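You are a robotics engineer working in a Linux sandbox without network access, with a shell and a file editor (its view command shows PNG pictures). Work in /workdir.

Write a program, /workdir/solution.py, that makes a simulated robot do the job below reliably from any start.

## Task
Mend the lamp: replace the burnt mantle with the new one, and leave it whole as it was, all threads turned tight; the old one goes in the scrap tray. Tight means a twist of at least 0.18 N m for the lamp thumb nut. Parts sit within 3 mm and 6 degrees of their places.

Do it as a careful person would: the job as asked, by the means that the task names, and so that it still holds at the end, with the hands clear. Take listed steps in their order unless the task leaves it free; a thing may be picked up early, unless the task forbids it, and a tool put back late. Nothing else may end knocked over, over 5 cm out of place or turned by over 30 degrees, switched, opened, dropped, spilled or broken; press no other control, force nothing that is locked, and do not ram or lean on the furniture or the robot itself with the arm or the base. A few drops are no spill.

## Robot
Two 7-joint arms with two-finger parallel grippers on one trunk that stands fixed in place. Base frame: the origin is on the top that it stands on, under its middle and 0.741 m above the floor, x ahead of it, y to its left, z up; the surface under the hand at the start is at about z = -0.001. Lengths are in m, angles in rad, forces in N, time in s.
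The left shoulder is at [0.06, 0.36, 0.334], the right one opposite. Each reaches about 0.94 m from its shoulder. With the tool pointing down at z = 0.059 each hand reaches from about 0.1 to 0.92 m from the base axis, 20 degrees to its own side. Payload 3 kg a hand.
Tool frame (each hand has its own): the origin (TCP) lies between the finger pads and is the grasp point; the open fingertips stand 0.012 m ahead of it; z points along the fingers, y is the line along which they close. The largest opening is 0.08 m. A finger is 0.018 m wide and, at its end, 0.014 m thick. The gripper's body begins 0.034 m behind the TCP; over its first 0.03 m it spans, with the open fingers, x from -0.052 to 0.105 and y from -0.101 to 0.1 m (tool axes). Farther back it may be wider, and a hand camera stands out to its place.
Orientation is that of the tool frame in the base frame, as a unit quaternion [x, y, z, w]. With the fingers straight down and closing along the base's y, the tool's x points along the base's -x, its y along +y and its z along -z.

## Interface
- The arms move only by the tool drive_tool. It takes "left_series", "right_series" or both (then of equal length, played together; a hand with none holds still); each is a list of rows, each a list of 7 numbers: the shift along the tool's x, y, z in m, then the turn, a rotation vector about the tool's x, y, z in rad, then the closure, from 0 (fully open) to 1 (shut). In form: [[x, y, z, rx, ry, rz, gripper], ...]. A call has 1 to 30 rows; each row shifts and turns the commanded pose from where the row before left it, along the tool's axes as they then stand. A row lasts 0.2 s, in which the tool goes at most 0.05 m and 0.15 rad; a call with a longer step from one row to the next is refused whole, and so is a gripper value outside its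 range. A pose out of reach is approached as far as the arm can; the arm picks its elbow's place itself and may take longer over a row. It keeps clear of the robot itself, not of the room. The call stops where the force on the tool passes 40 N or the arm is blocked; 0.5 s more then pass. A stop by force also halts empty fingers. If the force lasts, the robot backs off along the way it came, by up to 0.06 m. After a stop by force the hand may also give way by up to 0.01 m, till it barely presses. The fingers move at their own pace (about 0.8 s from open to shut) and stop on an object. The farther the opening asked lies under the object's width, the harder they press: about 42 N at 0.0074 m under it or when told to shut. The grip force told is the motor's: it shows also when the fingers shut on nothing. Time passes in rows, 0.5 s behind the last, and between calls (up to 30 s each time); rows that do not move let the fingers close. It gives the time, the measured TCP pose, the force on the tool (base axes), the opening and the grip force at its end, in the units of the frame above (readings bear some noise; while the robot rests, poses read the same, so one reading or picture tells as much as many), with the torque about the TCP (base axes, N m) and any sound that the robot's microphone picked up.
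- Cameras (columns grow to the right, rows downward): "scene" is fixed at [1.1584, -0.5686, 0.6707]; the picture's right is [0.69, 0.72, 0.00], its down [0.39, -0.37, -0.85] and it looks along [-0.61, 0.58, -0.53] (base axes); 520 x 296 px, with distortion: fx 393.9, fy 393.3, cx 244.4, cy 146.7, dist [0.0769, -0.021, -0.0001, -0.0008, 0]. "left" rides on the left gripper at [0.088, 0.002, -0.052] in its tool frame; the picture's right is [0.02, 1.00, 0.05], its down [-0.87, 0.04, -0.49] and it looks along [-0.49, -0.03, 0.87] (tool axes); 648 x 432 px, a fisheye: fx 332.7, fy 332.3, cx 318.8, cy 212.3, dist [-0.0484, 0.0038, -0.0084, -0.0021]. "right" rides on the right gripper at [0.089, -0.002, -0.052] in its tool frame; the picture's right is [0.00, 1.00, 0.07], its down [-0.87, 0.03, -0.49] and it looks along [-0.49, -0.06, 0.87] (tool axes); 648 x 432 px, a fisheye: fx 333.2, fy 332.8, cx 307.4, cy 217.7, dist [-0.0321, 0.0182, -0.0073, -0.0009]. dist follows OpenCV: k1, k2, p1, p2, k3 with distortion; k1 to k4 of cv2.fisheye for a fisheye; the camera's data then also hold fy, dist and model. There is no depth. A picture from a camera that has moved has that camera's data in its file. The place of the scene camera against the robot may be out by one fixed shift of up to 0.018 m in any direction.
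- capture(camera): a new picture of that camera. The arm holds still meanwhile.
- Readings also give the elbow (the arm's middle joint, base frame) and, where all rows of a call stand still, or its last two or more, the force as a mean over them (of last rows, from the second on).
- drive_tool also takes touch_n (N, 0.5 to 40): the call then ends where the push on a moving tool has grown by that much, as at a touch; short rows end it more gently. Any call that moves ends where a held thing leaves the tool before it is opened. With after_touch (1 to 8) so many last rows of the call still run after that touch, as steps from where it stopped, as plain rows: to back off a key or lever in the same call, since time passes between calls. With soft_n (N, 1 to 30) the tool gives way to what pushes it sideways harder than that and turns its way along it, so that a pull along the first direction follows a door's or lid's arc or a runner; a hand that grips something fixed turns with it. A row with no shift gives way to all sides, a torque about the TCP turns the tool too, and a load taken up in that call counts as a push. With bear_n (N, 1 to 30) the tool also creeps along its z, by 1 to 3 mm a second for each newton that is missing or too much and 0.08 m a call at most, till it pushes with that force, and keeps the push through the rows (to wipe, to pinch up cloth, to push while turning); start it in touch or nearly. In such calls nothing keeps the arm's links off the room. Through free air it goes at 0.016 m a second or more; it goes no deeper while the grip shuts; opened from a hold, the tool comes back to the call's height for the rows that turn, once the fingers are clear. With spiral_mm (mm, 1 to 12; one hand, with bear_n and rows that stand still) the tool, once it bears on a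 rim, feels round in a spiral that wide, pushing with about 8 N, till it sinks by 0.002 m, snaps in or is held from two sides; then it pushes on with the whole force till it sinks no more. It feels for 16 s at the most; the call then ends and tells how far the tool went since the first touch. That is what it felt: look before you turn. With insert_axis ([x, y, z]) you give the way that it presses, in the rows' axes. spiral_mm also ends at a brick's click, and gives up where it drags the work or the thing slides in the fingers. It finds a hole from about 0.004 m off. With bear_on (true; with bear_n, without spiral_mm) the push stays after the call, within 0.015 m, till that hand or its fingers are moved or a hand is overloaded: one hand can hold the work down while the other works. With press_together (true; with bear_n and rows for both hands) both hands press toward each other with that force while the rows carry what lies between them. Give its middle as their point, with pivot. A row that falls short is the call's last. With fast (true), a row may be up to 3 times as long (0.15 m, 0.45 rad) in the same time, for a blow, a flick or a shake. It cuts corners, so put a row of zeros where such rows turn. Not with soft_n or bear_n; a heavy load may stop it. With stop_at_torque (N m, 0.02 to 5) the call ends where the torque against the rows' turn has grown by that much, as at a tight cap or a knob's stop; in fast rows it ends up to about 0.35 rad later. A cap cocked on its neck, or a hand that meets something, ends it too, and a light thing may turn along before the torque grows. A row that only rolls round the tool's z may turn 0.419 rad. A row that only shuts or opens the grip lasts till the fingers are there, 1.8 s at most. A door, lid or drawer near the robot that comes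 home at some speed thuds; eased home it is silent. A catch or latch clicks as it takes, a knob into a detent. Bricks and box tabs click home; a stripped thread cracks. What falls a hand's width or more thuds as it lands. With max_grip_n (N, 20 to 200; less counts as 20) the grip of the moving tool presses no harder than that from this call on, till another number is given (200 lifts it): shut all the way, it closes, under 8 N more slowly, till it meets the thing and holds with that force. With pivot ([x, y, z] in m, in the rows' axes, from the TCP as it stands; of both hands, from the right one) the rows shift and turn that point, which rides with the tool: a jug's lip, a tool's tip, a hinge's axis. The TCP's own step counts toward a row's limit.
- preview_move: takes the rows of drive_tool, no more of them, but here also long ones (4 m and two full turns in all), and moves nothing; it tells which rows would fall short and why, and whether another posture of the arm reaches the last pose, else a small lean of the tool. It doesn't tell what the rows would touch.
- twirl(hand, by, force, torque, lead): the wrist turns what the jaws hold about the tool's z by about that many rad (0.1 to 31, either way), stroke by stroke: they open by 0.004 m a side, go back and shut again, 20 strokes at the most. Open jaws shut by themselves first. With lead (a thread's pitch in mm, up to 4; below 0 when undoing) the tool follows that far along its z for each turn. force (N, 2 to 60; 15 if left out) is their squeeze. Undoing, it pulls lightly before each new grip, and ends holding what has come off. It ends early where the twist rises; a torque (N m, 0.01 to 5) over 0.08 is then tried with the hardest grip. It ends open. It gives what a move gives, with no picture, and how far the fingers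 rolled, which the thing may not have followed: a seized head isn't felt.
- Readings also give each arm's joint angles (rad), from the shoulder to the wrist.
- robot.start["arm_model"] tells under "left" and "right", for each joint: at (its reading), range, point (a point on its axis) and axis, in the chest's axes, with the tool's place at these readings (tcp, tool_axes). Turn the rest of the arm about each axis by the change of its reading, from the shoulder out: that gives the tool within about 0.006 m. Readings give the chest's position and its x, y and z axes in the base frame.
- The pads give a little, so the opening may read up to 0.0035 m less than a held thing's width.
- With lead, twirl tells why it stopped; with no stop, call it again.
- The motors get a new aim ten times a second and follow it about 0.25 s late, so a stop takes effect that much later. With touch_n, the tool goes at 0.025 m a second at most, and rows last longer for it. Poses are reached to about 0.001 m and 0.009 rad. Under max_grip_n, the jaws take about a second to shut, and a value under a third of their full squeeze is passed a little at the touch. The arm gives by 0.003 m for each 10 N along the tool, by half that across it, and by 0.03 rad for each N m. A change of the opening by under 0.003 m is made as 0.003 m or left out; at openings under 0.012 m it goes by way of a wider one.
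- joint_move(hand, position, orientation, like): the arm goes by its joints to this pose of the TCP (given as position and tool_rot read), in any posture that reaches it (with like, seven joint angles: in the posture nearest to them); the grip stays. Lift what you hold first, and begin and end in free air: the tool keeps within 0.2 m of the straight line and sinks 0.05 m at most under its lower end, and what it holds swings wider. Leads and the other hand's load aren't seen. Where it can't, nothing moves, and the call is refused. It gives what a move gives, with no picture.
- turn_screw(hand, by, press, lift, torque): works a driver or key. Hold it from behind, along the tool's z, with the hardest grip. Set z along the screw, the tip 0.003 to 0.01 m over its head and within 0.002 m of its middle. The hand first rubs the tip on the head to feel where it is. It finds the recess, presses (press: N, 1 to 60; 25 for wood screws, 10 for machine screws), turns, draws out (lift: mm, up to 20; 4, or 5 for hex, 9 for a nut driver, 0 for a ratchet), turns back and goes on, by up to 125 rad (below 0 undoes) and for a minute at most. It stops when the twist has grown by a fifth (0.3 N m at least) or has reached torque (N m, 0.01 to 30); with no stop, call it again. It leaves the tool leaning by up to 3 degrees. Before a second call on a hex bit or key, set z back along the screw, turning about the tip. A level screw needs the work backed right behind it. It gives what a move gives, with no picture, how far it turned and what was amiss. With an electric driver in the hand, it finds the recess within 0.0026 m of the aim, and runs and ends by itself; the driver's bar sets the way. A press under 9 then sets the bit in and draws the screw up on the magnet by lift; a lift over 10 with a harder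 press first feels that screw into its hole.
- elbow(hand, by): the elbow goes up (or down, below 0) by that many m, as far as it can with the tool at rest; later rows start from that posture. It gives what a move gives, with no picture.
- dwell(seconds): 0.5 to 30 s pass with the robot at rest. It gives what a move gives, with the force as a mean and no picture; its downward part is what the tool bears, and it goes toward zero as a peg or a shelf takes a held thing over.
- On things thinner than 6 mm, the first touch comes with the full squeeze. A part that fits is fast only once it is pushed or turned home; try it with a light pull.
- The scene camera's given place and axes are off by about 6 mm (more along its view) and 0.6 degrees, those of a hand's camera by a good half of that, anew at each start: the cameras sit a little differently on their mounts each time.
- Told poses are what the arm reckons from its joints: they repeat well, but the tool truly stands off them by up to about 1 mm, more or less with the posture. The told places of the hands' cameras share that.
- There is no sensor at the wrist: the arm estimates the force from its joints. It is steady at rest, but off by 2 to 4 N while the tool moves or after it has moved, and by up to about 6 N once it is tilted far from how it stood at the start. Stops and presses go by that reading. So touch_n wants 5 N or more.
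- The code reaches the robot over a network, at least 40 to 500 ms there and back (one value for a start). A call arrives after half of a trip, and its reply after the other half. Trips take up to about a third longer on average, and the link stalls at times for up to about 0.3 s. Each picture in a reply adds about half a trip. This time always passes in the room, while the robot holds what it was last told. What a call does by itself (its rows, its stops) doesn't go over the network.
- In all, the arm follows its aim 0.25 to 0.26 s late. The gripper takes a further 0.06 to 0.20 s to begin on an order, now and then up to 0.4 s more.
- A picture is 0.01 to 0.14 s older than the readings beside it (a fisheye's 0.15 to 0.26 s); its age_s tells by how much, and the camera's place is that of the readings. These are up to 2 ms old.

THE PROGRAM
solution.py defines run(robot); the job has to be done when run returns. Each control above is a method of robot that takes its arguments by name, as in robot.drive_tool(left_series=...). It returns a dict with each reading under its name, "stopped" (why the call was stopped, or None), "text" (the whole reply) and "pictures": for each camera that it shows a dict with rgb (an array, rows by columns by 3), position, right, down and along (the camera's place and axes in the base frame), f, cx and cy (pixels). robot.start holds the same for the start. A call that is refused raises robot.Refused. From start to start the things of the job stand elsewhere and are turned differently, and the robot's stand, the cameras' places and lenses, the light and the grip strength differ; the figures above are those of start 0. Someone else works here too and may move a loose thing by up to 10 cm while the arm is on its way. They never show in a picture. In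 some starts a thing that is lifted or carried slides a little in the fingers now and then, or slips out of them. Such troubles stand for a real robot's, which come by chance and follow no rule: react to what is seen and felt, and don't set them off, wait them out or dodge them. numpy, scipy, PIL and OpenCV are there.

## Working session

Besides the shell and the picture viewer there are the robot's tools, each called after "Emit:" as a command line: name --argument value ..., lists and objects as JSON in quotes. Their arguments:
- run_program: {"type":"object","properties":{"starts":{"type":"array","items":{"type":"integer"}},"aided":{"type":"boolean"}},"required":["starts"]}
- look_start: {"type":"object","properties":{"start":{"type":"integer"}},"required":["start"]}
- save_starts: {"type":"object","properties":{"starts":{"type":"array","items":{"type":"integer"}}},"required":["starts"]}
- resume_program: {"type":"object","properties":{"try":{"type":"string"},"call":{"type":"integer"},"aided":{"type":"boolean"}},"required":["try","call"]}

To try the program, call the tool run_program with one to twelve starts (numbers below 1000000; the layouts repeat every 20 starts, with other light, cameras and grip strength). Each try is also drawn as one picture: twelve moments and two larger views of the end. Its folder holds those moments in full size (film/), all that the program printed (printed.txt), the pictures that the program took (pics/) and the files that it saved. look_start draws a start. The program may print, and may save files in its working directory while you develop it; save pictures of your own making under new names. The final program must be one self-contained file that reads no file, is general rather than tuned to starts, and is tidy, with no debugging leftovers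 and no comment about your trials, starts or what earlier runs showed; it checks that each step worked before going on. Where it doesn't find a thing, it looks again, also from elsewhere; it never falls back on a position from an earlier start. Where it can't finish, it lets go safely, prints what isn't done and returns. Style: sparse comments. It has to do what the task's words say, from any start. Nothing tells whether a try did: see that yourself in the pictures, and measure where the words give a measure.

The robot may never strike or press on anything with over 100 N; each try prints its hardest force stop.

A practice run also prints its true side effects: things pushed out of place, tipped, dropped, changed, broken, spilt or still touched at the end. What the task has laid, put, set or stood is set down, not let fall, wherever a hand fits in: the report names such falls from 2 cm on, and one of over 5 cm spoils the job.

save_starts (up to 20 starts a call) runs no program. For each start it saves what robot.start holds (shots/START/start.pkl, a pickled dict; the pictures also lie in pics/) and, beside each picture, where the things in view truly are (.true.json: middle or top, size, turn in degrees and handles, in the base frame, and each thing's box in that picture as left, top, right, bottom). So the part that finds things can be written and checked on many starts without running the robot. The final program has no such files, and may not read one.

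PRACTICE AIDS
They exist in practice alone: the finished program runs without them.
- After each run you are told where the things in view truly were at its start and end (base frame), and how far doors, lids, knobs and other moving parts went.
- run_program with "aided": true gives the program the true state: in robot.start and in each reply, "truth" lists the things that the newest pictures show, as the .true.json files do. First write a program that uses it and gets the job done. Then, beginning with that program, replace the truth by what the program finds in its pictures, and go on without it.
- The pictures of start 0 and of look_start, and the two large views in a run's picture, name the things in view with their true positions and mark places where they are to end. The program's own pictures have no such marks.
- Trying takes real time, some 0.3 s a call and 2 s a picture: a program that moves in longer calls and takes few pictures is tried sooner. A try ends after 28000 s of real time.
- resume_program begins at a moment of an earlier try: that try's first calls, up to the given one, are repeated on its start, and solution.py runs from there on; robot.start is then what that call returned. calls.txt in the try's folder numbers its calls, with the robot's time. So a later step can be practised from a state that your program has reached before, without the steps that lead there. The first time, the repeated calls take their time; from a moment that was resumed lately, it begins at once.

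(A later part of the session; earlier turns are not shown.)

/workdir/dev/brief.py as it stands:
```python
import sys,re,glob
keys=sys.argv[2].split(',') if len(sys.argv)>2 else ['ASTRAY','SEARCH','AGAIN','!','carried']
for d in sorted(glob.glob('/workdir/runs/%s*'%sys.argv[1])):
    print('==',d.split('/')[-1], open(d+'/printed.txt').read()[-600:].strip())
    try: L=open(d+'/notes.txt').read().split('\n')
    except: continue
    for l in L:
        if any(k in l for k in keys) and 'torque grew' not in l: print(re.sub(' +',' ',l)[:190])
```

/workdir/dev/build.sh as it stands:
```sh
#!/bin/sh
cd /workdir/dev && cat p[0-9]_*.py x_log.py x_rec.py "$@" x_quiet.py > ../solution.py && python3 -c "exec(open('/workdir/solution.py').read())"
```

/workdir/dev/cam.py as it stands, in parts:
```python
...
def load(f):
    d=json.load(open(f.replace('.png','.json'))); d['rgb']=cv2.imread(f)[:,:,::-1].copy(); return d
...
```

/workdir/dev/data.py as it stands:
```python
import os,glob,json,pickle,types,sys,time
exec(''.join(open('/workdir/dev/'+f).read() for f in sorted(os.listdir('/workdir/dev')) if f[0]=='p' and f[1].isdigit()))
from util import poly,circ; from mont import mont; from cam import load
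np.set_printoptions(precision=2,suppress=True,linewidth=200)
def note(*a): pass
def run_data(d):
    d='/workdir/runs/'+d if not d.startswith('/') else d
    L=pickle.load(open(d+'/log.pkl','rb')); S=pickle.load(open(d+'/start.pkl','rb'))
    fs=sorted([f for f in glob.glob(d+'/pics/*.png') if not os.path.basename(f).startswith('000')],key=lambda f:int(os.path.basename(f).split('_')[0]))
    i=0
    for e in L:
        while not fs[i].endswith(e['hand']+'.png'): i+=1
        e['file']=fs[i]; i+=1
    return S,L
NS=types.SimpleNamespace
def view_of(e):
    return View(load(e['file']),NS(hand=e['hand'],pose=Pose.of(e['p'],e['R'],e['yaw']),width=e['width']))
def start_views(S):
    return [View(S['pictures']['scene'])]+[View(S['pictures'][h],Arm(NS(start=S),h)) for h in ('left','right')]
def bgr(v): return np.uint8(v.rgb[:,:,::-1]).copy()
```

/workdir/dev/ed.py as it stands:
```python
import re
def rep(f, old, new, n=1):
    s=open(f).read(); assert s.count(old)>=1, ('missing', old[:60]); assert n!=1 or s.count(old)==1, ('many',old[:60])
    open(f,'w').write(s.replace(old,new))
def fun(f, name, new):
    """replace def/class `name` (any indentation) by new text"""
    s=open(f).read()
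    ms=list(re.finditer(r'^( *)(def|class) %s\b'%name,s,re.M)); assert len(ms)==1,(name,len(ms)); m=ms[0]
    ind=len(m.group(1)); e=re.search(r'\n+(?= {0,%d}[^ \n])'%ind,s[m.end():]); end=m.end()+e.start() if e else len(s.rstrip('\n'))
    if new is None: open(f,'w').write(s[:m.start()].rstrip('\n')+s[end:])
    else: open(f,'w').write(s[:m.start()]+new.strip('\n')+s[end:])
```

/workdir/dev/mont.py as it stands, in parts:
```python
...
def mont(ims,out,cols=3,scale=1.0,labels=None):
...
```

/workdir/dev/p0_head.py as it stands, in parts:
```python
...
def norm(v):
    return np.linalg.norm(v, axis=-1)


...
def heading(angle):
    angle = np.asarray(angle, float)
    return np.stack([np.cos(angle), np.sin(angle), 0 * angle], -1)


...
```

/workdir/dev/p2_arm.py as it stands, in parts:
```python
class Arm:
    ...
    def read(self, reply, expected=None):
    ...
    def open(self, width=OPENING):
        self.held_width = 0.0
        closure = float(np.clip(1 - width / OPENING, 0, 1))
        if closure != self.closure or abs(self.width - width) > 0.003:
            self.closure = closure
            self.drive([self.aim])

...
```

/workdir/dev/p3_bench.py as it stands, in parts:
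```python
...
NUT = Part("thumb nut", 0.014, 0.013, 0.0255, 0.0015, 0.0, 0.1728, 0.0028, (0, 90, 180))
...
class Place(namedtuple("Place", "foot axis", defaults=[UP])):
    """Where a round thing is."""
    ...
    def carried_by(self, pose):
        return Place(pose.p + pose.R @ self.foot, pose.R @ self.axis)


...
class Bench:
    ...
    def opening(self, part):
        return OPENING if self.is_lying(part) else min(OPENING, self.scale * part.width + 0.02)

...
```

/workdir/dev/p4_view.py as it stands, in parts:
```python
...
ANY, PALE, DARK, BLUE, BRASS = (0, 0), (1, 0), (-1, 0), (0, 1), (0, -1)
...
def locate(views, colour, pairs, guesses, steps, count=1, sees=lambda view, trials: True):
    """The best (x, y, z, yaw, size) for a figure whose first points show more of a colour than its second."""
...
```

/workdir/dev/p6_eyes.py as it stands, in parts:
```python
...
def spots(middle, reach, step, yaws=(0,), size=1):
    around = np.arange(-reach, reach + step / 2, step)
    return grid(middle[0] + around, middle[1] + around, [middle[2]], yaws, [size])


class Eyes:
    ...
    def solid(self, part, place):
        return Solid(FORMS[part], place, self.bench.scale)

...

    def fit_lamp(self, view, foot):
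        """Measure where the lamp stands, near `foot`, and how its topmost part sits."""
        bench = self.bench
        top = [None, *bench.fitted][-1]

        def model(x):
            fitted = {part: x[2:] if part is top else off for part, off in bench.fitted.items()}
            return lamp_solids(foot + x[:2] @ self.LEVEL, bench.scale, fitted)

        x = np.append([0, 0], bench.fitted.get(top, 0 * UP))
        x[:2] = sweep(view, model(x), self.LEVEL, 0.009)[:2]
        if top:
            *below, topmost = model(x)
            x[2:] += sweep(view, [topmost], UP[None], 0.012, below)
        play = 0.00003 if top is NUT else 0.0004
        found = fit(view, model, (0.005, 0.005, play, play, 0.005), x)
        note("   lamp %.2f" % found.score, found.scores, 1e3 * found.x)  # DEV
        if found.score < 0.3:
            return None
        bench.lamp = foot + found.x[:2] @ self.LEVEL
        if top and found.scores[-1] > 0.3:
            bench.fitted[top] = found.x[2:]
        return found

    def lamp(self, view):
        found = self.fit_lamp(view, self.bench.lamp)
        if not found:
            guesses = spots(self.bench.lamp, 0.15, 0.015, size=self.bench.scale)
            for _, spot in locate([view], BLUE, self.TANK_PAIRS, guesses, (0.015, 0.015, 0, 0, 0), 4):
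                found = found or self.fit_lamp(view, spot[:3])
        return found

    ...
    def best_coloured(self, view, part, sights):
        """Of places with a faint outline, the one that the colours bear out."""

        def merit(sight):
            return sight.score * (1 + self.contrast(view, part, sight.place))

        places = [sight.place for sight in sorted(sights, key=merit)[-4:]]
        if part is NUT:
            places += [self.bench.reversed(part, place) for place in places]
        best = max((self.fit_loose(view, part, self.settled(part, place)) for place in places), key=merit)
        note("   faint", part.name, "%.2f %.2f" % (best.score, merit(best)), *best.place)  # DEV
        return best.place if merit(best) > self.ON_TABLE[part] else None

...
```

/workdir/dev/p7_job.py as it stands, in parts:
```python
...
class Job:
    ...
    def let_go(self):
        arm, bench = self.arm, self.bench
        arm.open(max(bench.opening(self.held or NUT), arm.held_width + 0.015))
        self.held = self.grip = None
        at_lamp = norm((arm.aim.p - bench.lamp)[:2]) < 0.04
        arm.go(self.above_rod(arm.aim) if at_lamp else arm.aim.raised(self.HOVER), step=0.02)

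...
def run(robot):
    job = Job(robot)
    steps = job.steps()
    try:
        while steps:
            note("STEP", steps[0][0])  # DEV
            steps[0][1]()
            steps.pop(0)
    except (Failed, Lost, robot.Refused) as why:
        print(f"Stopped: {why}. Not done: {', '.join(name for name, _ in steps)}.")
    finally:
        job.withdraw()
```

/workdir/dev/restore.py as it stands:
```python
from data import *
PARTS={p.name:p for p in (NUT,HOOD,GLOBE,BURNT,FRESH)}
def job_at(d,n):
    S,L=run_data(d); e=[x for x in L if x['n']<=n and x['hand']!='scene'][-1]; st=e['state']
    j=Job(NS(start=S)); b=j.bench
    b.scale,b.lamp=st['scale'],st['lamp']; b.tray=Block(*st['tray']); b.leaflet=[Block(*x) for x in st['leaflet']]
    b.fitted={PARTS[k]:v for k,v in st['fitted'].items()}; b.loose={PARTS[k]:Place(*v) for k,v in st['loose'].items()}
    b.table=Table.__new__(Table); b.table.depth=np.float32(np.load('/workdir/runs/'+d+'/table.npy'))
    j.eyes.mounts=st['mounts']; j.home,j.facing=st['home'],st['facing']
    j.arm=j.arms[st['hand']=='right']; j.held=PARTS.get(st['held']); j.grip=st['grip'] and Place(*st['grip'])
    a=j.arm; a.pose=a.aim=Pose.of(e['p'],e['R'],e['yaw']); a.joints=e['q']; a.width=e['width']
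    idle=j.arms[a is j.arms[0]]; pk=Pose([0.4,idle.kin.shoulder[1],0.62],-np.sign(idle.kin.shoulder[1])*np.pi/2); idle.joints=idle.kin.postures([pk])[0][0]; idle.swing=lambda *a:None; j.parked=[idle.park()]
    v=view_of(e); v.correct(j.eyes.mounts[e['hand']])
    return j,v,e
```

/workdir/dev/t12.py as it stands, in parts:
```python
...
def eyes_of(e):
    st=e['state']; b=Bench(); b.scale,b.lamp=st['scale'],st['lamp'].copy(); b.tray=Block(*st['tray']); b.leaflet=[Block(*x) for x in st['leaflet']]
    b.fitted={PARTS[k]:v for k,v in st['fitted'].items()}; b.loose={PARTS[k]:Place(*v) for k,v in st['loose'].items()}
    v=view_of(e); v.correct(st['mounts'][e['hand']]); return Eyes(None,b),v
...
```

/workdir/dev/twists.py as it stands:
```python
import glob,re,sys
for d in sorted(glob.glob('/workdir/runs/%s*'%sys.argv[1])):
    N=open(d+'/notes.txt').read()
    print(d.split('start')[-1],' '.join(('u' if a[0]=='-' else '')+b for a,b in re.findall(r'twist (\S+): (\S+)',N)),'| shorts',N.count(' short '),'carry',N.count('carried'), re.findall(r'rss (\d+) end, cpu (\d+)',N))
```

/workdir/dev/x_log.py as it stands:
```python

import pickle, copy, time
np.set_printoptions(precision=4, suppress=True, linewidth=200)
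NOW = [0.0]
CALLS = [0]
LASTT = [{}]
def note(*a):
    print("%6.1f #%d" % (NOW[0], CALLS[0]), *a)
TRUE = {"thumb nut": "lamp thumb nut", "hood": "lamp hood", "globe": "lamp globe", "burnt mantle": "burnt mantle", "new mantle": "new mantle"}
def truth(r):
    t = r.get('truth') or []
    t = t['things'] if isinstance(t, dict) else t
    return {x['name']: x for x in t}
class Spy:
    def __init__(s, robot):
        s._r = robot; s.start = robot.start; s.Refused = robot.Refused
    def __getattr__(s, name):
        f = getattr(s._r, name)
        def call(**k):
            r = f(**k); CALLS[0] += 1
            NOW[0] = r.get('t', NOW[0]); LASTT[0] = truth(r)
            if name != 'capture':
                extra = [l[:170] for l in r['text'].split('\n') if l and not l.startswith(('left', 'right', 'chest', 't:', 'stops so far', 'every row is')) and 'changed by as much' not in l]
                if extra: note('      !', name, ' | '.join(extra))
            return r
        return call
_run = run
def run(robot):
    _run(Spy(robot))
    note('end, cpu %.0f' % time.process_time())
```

```bash
cd /workdir/dev && nproc && cat > t21.py <<'EOF'
from t12 import *
import multiprocessing as mp
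def one(d):
    S,L=run_data(d); rng=np.random.default_rng(int(d[-3:])); out=[]
    for e,nx in zip(L,L[1:]):
        if not e['tag'].endswith('find_lamp') or ('_nut/reach' in e['tag'] and rng.random()<0.85): continue
        true=nx['state']['lamp']
        ey,v=eyes_of(e); b=ey.bench
        if e['held']: v.load=[ey.solid(PARTS[e['held']],Place(*nx['grip'] if nx['grip'] else e['grip']).carried_by(v.tool))]
        fit0=dict(b.fitted)
        def sc(foot):
            b.fitted=dict(fit0); f=ey.fit_lamp(v,foot); return (f.score,norm(b.lamp-true)) if f else (0,1)
        s0=sc(true)
        r=rng.uniform(0.012,0.1); wrong=true+r*heading(rng.uniform(0,7)); s1=sc(wrong)
        g=spots(wrong,0.15,0.015,size=b.scale)
        c=[sc(s[:3]) for _,s in locate([v],BLUE,ey.TANK_PAIRS,g,(0.015,0.015,0,0,0),4)]
        out.append((d[-3:],e['n'],e['held'],len(fit0),s0[0],r,*s1,max([s for s,x in c if x<0.002],default=0),max([s for s,x in c if x>=0.002],default=0)))
    return out
R=[os.path.basename(d) for d in sorted(glob.glob('/workdir/runs/048_*')+glob.glob('/workdir/runs/034_*'))]
O=sum(mp.Pool(os.cpu_count()).map(one,R),[]); pickle.dump(O,open('/tmp/o.pkl','wb'))
A=np.array([o[4:] for o in O]); P=[0,1,5,25,50,75,95,99,100]
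print(len(A),'true',np.percentile(A[:,0],P)); print('false at old',np.percentile(A[A[:,3]>0.002,2],P)); print('found',np.percentile(A[:,4],P)); print('false cand',np.percentile(A[:,5],P))
for k in sorted({(str(o[2]),o[3]) for o in O}):
    B=np.array([o[4:] for o in O if (str(o[2]),o[3])==k]); print(k,len(B),'true min %.2f med %.2f'%(B[:,0].min(),np.median(B[:,0])),'old max %.2f'%B[B[:,3]>0.002,2].max(),'found>0.45 %.2f'%(B[:,4]>0.45).mean(),'false %.2f'%B[:,5].max())
EOF
sed -i '2a import os,pickle' t21.py; time ./py t21.py
```

```text
2
346 true [0.   0.   0.5  0.54 0.58 0.61 0.65 0.81 0.84]
false at old [0. 0. 0. 0. 0. 0. 0. 0. 0.]
found [0.   0.   0.   0.53 0.57 0.6  0.65 0.81 0.84]
false cand [0.   0.   0.   0.   0.   0.   0.   0.58 0.64]
('None', 1) 25 true min 0.56 med 0.63 old max 0.00 found>0.45 0.96 false 0.00
('None', 2) 24 true min 0.51 med 0.57 old max 0.00 found>0.45 0.96 false 0.00
('None', 3) 24 true min 0.51 med 0.55 old max 0.00 found>0.45 1.00 false 0.00
('None', 4) 176 true min 0.00 med 0.59 old max 0.00 found>0.45 0.89 false 0.64
('globe', 1) 24 true min 0.50 med 0.58 old max 0.00 found>0.45 0.88 false 0.00
('hood', 2) 24 true min 0.45 med 0.53 old max 0.00 found>0.45 0.67 false 0.35
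('new mantle', 0) 25 true min 0.49 med 0.57 old max 0.00 found>0.45 0.92 false 0.00
('thumb nut', 3) 24 true min 0.49 med 0.55 old max 0.00 found>0.45 0.88 false 0.00
real	7m29.626s
user	9m25.530s
sys	0m5.632s
```

```bash
cd /workdir/dev && python3 - <<'EOF'
from ed import *
f='p6_eyes.py'
if 'enough=0.3' not in open(f).read():
    rep(f,'def fit_lamp(self, view, foot):','def fit_lamp(self, view, foot, enough=0.3):')
    rep(f,'''        if found.score < 0.3:
            return None''','''        if found.score < enough:
            return None''')
    rep(f,'found = found or self.fit_lamp(view, spot[:3])','found = found or self.fit_lamp(view, spot[:3], 0.45)')
import pickle
for o in pickle.load(open('/tmp/o.pkl','rb')):
    if o[-1]>0.4: print(o[0],o[1],'%.2f %.2f'%(o[4],o[-1]),end=' | ')
EOF
echo; for s in 516 517; do sed -n '/STEP scrapping/,/STEP fitting the new/p' ../runs/048_start$s/notes.txt | grep -v "held\| lamp " | sed 's/  */ /g' | cut -c1-150 | tail -16; done
```

```text
404 387 0.57 0.57 | 419 40 0.00 0.64 | 419 442 0.00 0.55 | 500 554 0.55 0.55 | 501 355 0.55 0.55 | 514 386 0.51 0.51 | 517 42 0.00 0.58 | 517 413 0.00 0.56 | 519 40 0.00 0.62 | 519 444 0.00 0.60 | 
 299.9 #160 rss 323 STEP scrapping the burnt mantle
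 303.5 #162 choice 0 [0.062 0.0621 0.065 ]
 303.5 #162 travel [ 0.5523 -0.136 0.2358] yaw -2.48 [0. 0.7854 0. ] gap 0.018 2
 316.1 #168 hold burnt mantle 0.0265 [-2.2 1.8 -0.6]
 320.3 #171 choice 0 [2.7318 2.7973 2.8595]
 320.3 #171 travel [0.781 0.15 0.0798] yaw -2.83 [0.3 0.2354 0. ] gap 0.027 2
 326.3 #174 tray 0.56 [ 0.789 0.15 -0.0052 0.06 1. ]
 331.5 #176 touch 0.2 mm [0.4 0.1] [-2.5 -0.1 1.4] 0.0265
 334.6 #179 scrapped 0.81 [ 0.7983 0.1395 -0.0052 0. 1.1493]
 334.6 #179 rss 324 STEP fitting the new mantle
 324.6 #199 rss 398 STEP scrapping the burnt mantle
 327.2 #201 choice 0 [0.0508 0.0518 0.0546]
 327.2 #201 travel [ 0.6794 -0.1661 0.2311] yaw -1.30 [0. 0.7854 0. ] gap 0.018 2
 338.2 #209 hold burnt mantle 0.025 [ 2.4 -0.9 3.1]
 342.3 #212 choice 0 [11.4289 13.5745 16.8965]
 342.3 #212 travel [0.8384 0.0625 0.081 ] yaw 3.05 [0.6 0.4854 0. ] gap 0.029 2
 345.9 #213 REFUSED it found no way there; nothing moved [0.049 0.339 0.033 1.386 0.759 1.595 1.325] [ 0.4216 1.2949 0.1691 0.9049 0.4486 0.2423 -3.03
 365.4 #216 ASTRAY [0.8396 0.06 0.0791] [ 0.244 1.351 0.45 0.916 -0.183 0.222 -2.681] [ 0.4216 1.2949 0.1691 0.9049 0.4486 0.2423 -3.0363]
 366.7 #217 elbow [ 0.33 1.314 0.311 0.922 0.136 0.218 -2.857]
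 366.7 #218 tray 0.61 [ 0.858 0.071 -0.004 0.21 1. ]
 368.3 #219 elbow [ 0.33 1.314 0.312 0.922 0.134 0.218 -2.859]
 372.4 #221 touch 0.3 mm [1.1758 0.5441] [ 0.3 -0.6 1.6] 0.0248
 375.1 #224 scrapped 0.80 [ 0.8886 0.0504 -0.004 0. 1.1167]
 375.1 #224 rss 398 STEP fitting the new mantle
```

```bash
cd /workdir/dev && cat > t22.py <<'EOF'
from t12 import *
ims=[];lab=[]
for spec in sys.argv[1:]:
    d,ns=spec.split(':'); S,L=run_data(d)
    for e in L:
        if str(e['n']) in ns.split(','): ims.append(bgr(view_of(e))); lab.append(d[-3:]+' #%d'%e['n'])
mont(ims,'/tmp/a.png',2 if len(ims)<5 else 3,0.7,lab)
EOF
./py t22.py 048_start516:174,179 048_start517:218,224
```

```text
(no output)
```

View /tmp/a.png

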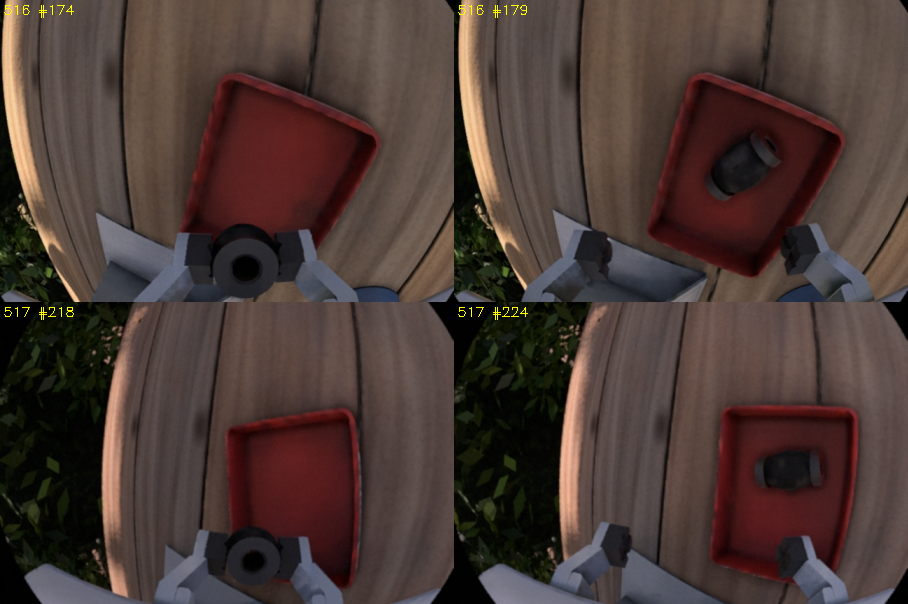

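```bash
cd /workdir/dev && python3 - <<'EOF'
from ed import *
f='p7_job.py'; s=open(f).read()
if 'arm.held_width + 0.015' in s:
    rep(f,'arm.open(max(bench.opening(self.held or NUT), arm.held_width + 0.015))','arm.open(max(bench.scale * (self.held or NUT).width, arm.held_width) + 0.02)')
    rep(f,'except (Failed, Lost, robot.Refused) as why:','except Exception as why:')
    rep(f,'''        print(f"Stopped''','''        import traceback; note(traceback.format_exc())  # DEV
        print(f"Stopped''')
EOF
./build.sh; tail -16 p7_job.py; grep -n "enough" p6_eyes.py
```

```text
        arm.move(arm.aim.raised(np.clip(0.4 - arm.aim.p[2], 0, 0.15)), step=0.02)


def run(robot):
    job = Job(robot)
    steps = job.steps()
    try:
        while steps:
            note("STEP", steps[0][0])  # DEV
            steps[0][1]()
            steps.pop(0)
    except Exception as why:
        import traceback; note(traceback.format_exc())  # DEV
        print(f"Stopped: {why}. Not done: {', '.join(name for name, _ in steps)}.")
    finally:
        job.withdraw()
156:    def fit_lamp(self, view, foot, enough=0.3):
173:        if found.score < enough:
```

Emit:
run_program --starts '[603,604,605,606,607,608,609,610,611,612,616,617]'

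```text
start 603: the program ran to its end; ended at 646 s after 391 calls; force stops 0; side effects: none; picture: runs/051_start603/film.png
truly, at the start (base frame, m): paraffin lamp middle [0.392, -0.011, 0.095], turned 176.0 degrees; new mantle middle [0.613, 0.069, 0.014], turned -168.0 degrees; lamp globe middle [0.401, -0.011, 0.119], turned 176.0 degrees; lamp hood middle [0.401, -0.011, 0.17], turned 176.0 degrees; lamp thumb nut middle [0.401, -0.011, 0.198], turned 0.0 degrees; burnt mantle middle [0.401, -0.011, 0.12], turned 176.0 degrees; scrap top [0.144, -0.029, -0.006], turned 129.0 degrees; leaflet middle [0.431, -0.354, 0.126], turned 138.0 degrees
truly, at the end (base frame, m): paraffin lamp middle [0.393, -0.012, 0.095], turned 171.0 degrees; new mantle middle [0.403, -0.014, 0.12], turned 144.0 degrees; lamp globe middle [0.402, -0.014, 0.119], turned -171.0 degrees; lamp hood middle [0.403, -0.014, 0.17], turned -151.0 degrees; lamp thumb nut middle [0.403, -0.013, 0.196], turned 54.0 degrees; burnt mantle middle [0.147, -0.038, 0.018], turned 86.0 degrees; scrap top [0.144, -0.029, -0.006], turned 129.0 degrees

start 604: the program ran to its end; ended at 617 s after 412 calls; force stops 0; side effects: none; picture: runs/051_start604/film.png
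truly, at the start (base frame, m): paraffin lamp middle [0.509, -0.009, 0.085], turned 50.0 degrees; new mantle middle [0.336, -0.075, 0.014], turned 2.0 degrees; lamp globe middle [0.504, -0.016, 0.106], turned 50.0 degrees; lamp hood middle [0.504, -0.016, 0.151], turned 50.0 degrees; lamp thumb nut middle [0.504, -0.016, 0.174], turned 50.0 degrees; burnt mantle middle [0.504, -0.016, 0.107], turned 50.0 degrees; scrap top [0.714, 0.15, -0.003], turned 10.0 degrees; leaflet middle [0.384, 0.313, 0.135], turned 27.0 degrees
truly, at the end (base frame, m): paraffin lamp middle [0.511, -0.011, 0.085], turned 51.0 degrees; new mantle middle [0.505, -0.018, 0.107], turned 13.0 degrees; lamp globe middle [0.507, -0.017, 0.106], turned -129.0 degrees; lamp hood middle [0.506, -0.018, 0.151], turned 43.0 degrees; lamp thumb nut middle [0.505, -0.018, 0.174], turned 166.0 degrees; burnt mantle middle [0.714, 0.149, 0.017], turned -89.0 degrees; scrap top [0.714, 0.15, -0.003], turned 10.0 degrees; leaflet middle [0.384, 0.313, 0.135], turned 27.0 degrees; scrap tray middle [0.714, 0.15, 0.006], turned 10.0 degrees

start 605: the program ran to its end; ended at 569 s after 363 calls; force stops 0; side effects: none; picture: runs/051_start605/film.png
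truly, at the start (base frame, m): paraffin lamp middle [0.567, -0.095, 0.102], turned -9.0 degrees; new mantle middle [0.48, -0.238, 0.021], turned -19.0 degrees; lamp globe middle [0.557, -0.094, 0.126], turned -9.0 degrees; lamp hood middle [0.557, -0.094, 0.177], turned -9.0 degrees; lamp thumb nut middle [0.557, -0.094, 0.204], turned -171.0 degrees; burnt mantle middle [0.557, -0.094, 0.127], turned -9.0 degrees; scrap top [0.756, 0.087, 0.001], turned 5.0 degrees; scrap tray middle [0.756, 0.087, 0.011], turned 5.0 degrees; leaflet middle [0.386, 0.168, 0.123], turned 26.0 degrees
truly, at the end (base frame, m): paraffin lamp middle [0.567, -0.095, 0.102], turned -10.0 degrees; new mantle middle [0.558, -0.093, 0.127], turned 10.0 degrees; lamp globe middle [0.557, -0.095, 0.126], turned -10.0 degrees; lamp hood middle [0.558, -0.094, 0.177], turned -9.0 degrees; lamp thumb nut middle [0.558, -0.094, 0.203], turned -122.0 degrees; burnt mantle middle [0.762, 0.095, 0.024], turned 34.0 degrees; scrap top [0.757, 0.087, 0.001], turned 5.0 degrees; leaflet middle [0.386, 0.168, 0.123], turned 26.0 degrees

start 606: the program ran to its end; ended at 653 s after 356 calls; force stops 0; side effects: none; picture: runs/051_start606/film.png
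truly, at the start (base frame, m): paraffin lamp middle [0.374, 0.032, 0.091], turned 114.0 degrees; new mantle middle [0.654, -0.037, 0.015], turned -120.0 degrees; lamp globe middle [0.378, 0.024, 0.114], turned 114.0 degrees; lamp hood middle [0.378, 0.024, 0.162], turned 114.0 degrees; lamp thumb nut middle [0.378, 0.024, 0.188], turned -51.0 degrees; burnt mantle middle [0.378, 0.024, 0.115], turned 114.0 degrees; leaflet middle [0.444, -0.293, 0.135], turned 178.0 degrees
truly, at the end (base frame, m): paraffin lamp middle [0.374, 0.032, 0.091], turned 113.0 degrees; new mantle middle [0.378, 0.024, 0.115], turned 174.0 degrees; lamp globe middle [0.378, 0.024, 0.114], turned -170.0 degrees; lamp hood middle [0.378, 0.024, 0.161], turned 79.0 degrees; lamp thumb nut middle [0.378, 0.024, 0.186], turned 112.0 degrees; burnt mantle middle [0.15, -0.052, 0.019], turned 2.0 degrees; scrap top [0.146, -0.045, -0.003], turned 172.0 degrees; leaflet middle [0.444, -0.293, 0.135], turned 178.0 degrees; scrap tray middle [0.146, -0.045, 0.006], turned 172.0 degrees

start 607: the program ran to its end; ended at 683 s after 464 calls; force stops 0; side effects: none; picture: runs/051_start607/film.png
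truly, at the start (base frame, m): paraffin lamp middle [0.499, -0.076, 0.101], turned -159.0 degrees; new mantle middle [0.627, 0.108, 0.021], turned 90.0 degrees; lamp globe middle [0.508, -0.073, 0.124], turned -159.0 degrees; lamp hood middle [0.508, -0.073, 0.174], turned -159.0 degrees; lamp thumb nut middle [0.508, -0.073, 0.2], turned -159.0 degrees; burnt mantle middle [0.508, -0.073, 0.125], turned -159.0 degrees; scrap top [0.325, -0.034, 0.001], turned -179.0 degrees; leaflet middle [0.637, -0.29, 0.134], turned 174.0 degrees
truly, at the end (base frame, m): paraffin lamp middle [0.502, -0.075, 0.101], turned 179.0 degrees; new mantle middle [0.512, -0.075, 0.125], turned 66.0 degrees; lamp globe middle [0.512, -0.075, 0.124], turned -121.0 degrees; lamp hood middle [0.511, -0.075, 0.174], turned 162.0 degrees; lamp thumb nut middle [0.511, -0.075, 0.2], turned 53.0 degrees; burnt mantle middle [0.315, -0.022, 0.024], turned -116.0 degrees; scrap top [0.325, -0.034, 0.001], turned -179.0 degrees; leaflet middle [0.637, -0.29, 0.134], turned 174.0 degrees; scrap tray middle [0.325, -0.034, 0.011], turned -179.0 degrees

start 608: the program ran to its end; ended at 562 s after 343 calls; force stops 0; side effects: none; picture: runs/051_start608/film.png
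truly, at the start (base frame, m): paraffin lamp middle [0.43, -0.091, 0.094], turned 152.0 degrees; new mantle middle [0.55, -0.083, 0.016], turned -137.0 degrees; lamp globe middle [0.438, -0.095, 0.117], turned 152.0 degrees; lamp hood middle [0.438, -0.095, 0.165], turned 152.0 degrees; lamp thumb nut middle [0.438, -0.095, 0.191], turned -10.0 degrees; burnt mantle middle [0.438, -0.095, 0.118], turned 152.0 degrees; scrap top [0.212, -0.024, -0.003], turned 147.0 degrees; leaflet middle [0.455, -0.325, 0.135], turned 174.0 degrees
truly, at the end (base frame, m): paraffin lamp middle [0.43, -0.09, 0.094], turned 151.0 degrees; new mantle middle [0.438, -0.094, 0.118], turned -98.0 degrees; lamp globe middle [0.438, -0.094, 0.117], turned 74.0 degrees; lamp hood middle [0.438, -0.094, 0.165], turned 100.0 degrees; lamp thumb nut middle [0.438, -0.094, 0.19], turned 57.0 degrees; burnt mantle middle [0.221, -0.024, 0.02], turned 88.0 degrees; scrap top [0.212, -0.024, -0.003], turned 147.0 degrees; leaflet middle [0.455, -0.325, 0.135], turned 174.0 degrees; scrap tray middle [0.212, -0.024, 0.007], turned 147.0 degrees

start 609: the program ran to its end; ended at 588 s after 349 calls; force stops 0; side effects: none; picture: runs/051_start609/film.png
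truly, at the start (base frame, m): paraffin lamp middle [0.588, -0.048, 0.1], turned -141.0 degrees; new mantle middle [0.679, 0.136, 0.019], turned -26.0 degrees; lamp globe middle [0.596, -0.042, 0.123], turned -141.0 degrees; lamp hood middle [0.596, -0.042, 0.173], turned -141.0 degrees; lamp thumb nut middle [0.596, -0.042, 0.201], turned 22.0 degrees; burnt mantle middle [0.596, -0.042, 0.124], turned -141.0 degrees; scrap top [0.301, -0.038, 0.0], turned 169.0 degrees; leaflet middle [0.572, -0.306, 0.129], turned 170.0 degrees
truly, at the end (base frame, m): paraffin lamp middle [0.592, -0.045, 0.1], turned -151.0 degrees; new mantle middle [0.601, -0.041, 0.124], turned -52.0 degrees; lamp globe middle [0.601, -0.041, 0.123], turned -138.0 degrees; lamp hood middle [0.6, -0.041, 0.173], turned -144.0 degrees; lamp thumb nut middle [0.6, -0.04, 0.199], turned 77.0 degrees; burnt mantle middle [0.291, -0.024, 0.023], turned -135.0 degrees; scrap top [0.301, -0.038, 0.0], turned 169.0 degrees; leaflet middle [0.572, -0.306, 0.129], turned 170.0 degrees

start 610: the program ran to its end; ended at 572 s after 337 calls; force stops 0; side effects: none; picture: runs/051_start610/film.png
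truly, at the start (base frame, m): paraffin lamp middle [0.284, 0.257, 0.086], turned -144.0 degrees; new mantle middle [0.302, 0.143, 0.014], turned -25.0 degrees; lamp globe middle [0.291, 0.262, 0.107], turned -144.0 degrees; lamp hood middle [0.291, 0.262, 0.153], turned -144.0 degrees; lamp thumb nut middle [0.291, 0.262, 0.177], turned -2.0 degrees; burnt mantle middle [0.291, 0.262, 0.108], turned -144.0 degrees; scrap top [0.386, -0.049, -0.003], turned -94.0 degrees; leaflet middle [0.566, 0.192, 0.13], turned -66.0 degrees; scrap tray middle [0.386, -0.049, 0.006], turned -94.0 degrees
truly, at the end (base frame, m): paraffin lamp middle [0.285, 0.262, 0.086], turned -154.0 degrees; new mantle middle [0.292, 0.266, 0.108], turned 31.0 degrees; lamp globe middle [0.293, 0.266, 0.107], turned -154.0 degrees; lamp hood middle [0.292, 0.266, 0.153], turned -111.0 degrees; lamp thumb nut middle [0.292, 0.266, 0.176], turned -173.0 degrees; burnt mantle middle [0.395, -0.05, 0.017], turned -117.0 degrees; scrap top [0.386, -0.049, -0.003], turned -94.0 degrees; leaflet middle [0.566, 0.192, 0.13], turned -66.0 degrees

start 611: the program ran to its end; ended at 687 s after 345 calls; force stops 0; side effects: none; picture: runs/051_start611/film.png
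truly, at the start (base frame, m): paraffin lamp middle [0.501, -0.102, 0.103], turned 44.0 degrees; new mantle middle [0.479, 0.016, 0.021], turned -82.0 degrees; lamp globe middle [0.494, -0.109, 0.127], turned 44.0 degrees; lamp hood middle [0.494, -0.109, 0.178], turned 44.0 degrees; lamp thumb nut middle [0.494, -0.109, 0.204], turned 44.0 degrees; burnt mantle middle [0.494, -0.109, 0.128], turned 44.0 degrees; scrap top [0.765, 0.157, 0.001], turned 28.0 degrees; leaflet middle [0.39, 0.222, 0.137], turned 17.0 degrees; scrap tray middle [0.765, 0.157, 0.01], turned 28.0 degrees
truly, at the end (base frame, m): paraffin lamp middle [0.503, -0.102, 0.103], turned 39.0 degrees; new mantle middle [0.496, -0.108, 0.128], turned -106.0 degrees; lamp globe middle [0.497, -0.109, 0.127], turned -139.0 degrees; lamp hood middle [0.496, -0.109, 0.178], turned 78.0 degrees; lamp thumb nut middle [0.496, -0.109, 0.204], turned 36.0 degrees; burnt mantle middle [0.76, 0.15, 0.025], turned 73.0 degrees; scrap top [0.765, 0.157, 0.001], turned 28.0 degrees

start 612: the program ran to its end; ended at 590 s after 403 calls; force stops 0; side effects: none; picture: runs/051_start612/film.png
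truly, at the start (base frame, m): paraffin lamp middle [0.471, -0.046, 0.099], turned -139.0 degrees; new mantle middle [0.688, -0.056, 0.019], turned 32.0 degrees; lamp globe middle [0.478, -0.04, 0.123], turned -139.0 degrees; lamp hood middle [0.478, -0.04, 0.173], turned -139.0 degrees; lamp thumb nut middle [0.478, -0.04, 0.199], turned 178.0 degrees; scrap top [0.214, -0.083, 0.0], turned 169.0 degrees; leaflet middle [0.532, -0.359, 0.139], turned 153.0 degrees
truly, at the end (base frame, m): paraffin lamp middle [0.472, -0.046, 0.099], turned -148.0 degrees; lamp globe middle [0.48, -0.041, 0.123], turned -25.0 degrees; lamp hood middle [0.48, -0.041, 0.173], turned 174.0 degrees; lamp thumb nut middle [0.48, -0.041, 0.198], turned -6.0 degrees; burnt mantle middle [0.205, -0.068, 0.023], turned -109.0 degrees; scrap top [0.214, -0.084, 0.0], turned 169.0 degrees; leaflet middle [0.532, -0.359, 0.139], turned 153.0 degrees

start 616: the program ran to its end; ended at 689 s after 401 calls; force stops 0; side effects: none; picture: runs/051_start616/film.png
truly, at the start (base frame, m): paraffin lamp middle [0.562, -0.139, 0.101], turned -25.0 degrees; new mantle middle [0.403, -0.169, 0.019], turned -141.0 degrees; lamp globe middle [0.553, -0.135, 0.125], turned -25.0 degrees; lamp hood middle [0.553, -0.135, 0.176], turned -25.0 degrees; lamp thumb nut middle [0.553, -0.135, 0.203], turned 71.0 degrees; burnt mantle middle [0.553, -0.135, 0.126], turned -25.0 degrees; scrap top [0.777, 0.15, 0.0], turned 1.0 degrees; leaflet middle [0.455, 0.186, 0.126], turned 8.0 degrees
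truly, at the end (base frame, m): paraffin lamp middle [0.562, -0.14, 0.101], turned -25.0 degrees; lamp globe middle [0.554, -0.136, 0.125], turned -33.0 degrees; lamp hood middle [0.554, -0.136, 0.176], turned -150.0 degrees; lamp thumb nut middle [0.554, -0.136, 0.203], turned -173.0 degrees; burnt mantle middle [0.803, 0.173, 0.013], turned -102.0 degrees; scrap top [0.777, 0.15, 0.0], turned 1.0 degrees; leaflet middle [0.455, 0.186, 0.126], turned 8.0 degrees

start 617: the program ran to its end; ended at 643 s after 412 calls; force stops 0; side effects: none; picture: runs/051_start617/film.png
truly, at the start (base frame, m): paraffin lamp middle [0.659, -0.111, 0.098], turned -2.0 degrees; new mantle middle [0.462, -0.179, 0.018], turned -64.0 degrees; lamp globe middle [0.65, -0.111, 0.121], turned -2.0 degrees; lamp hood middle [0.65, -0.111, 0.171], turned -2.0 degrees; lamp thumb nut middle [0.65, -0.111, 0.197], turned 80.0 degrees; burnt mantle middle [0.65, -0.111, 0.122], turned -2.0 degrees; scrap top [0.855, 0.069, -0.001], turned 13.0 degrees; leaflet middle [0.525, 0.136, 0.135], turned -3.0 degrees
truly, at the end (base frame, m): paraffin lamp middle [0.66, -0.113, 0.098], turned -7.0 degrees; new mantle middle [0.65, -0.111, 0.122], turned -56.0 degrees; lamp globe middle [0.651, -0.111, 0.121], turned -171.0 degrees; lamp hood middle [0.651, -0.111, 0.171], turned -108.0 degrees; lamp thumb nut middle [0.65, -0.111, 0.197], turned -14.0 degrees; burnt mantle middle [0.865, 0.051, 0.012], turned -22.0 degrees; scrap top [0.852, 0.066, -0.001], turned 13.0 degrees; leaflet middle [0.525, 0.136, 0.135], turned -3.0 degrees
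```

```bash
cd /workdir/dev; python3 brief.py '051*' 'SEARCH,AGAIN,!,MISSED,REFUSED' | cut -c1-140 | grep -v '^== [0-9a-z_]* $'; python3 twists.py 051
```

```text
 390.5 #216 ! drive_tool stopped in row 4 (left hand): the held thing left the tool; the commanded pose is now the measured one
 394.2 #220 AGAIN hood
 372.8 #239 ! joint_move heard: thud | stopped (left hand): the held thing left the tool; the commanded pose is now the measured one
 376.0 #243 AGAIN hood
603 u-0.00 0.40 | shorts 4 carry 0 [('340', '86')]
604 u0.04 0.07 0.15 0.47 | shorts 7 carry 0 [('341', '85')]
605 u0.04 -0.05 0.28 0.23 | shorts 4 carry 0 [('343', '85')]
606 u0.01 0.07 0.42 | shorts 4 carry 0 [('338', '81')]
607 u-0.03 0.04 0.50 | shorts 8 carry 0 [('342', '89')]
608 u-0.00 0.31 | shorts 4 carry 0 [('341', '84')]
609 u-0.01 0.50 | shorts 4 carry 0 [('341', '84')]
610 u-0.03 0.29 | shorts 4 carry 0 [('342', '82')]
611 u-0.01 0.35 | shorts 4 carry 0 [('340', '83')]
612 u-0.01 0.02 0.02 0.04 0.44 | shorts 6 carry 0 [('341', '87')]
616 u-0.03 0.32 | shorts 8 carry 0 [('353', '89')]
617 u0.21 u-0.02 0.41 | shorts 4 carry 13 [('399', '92')]
```

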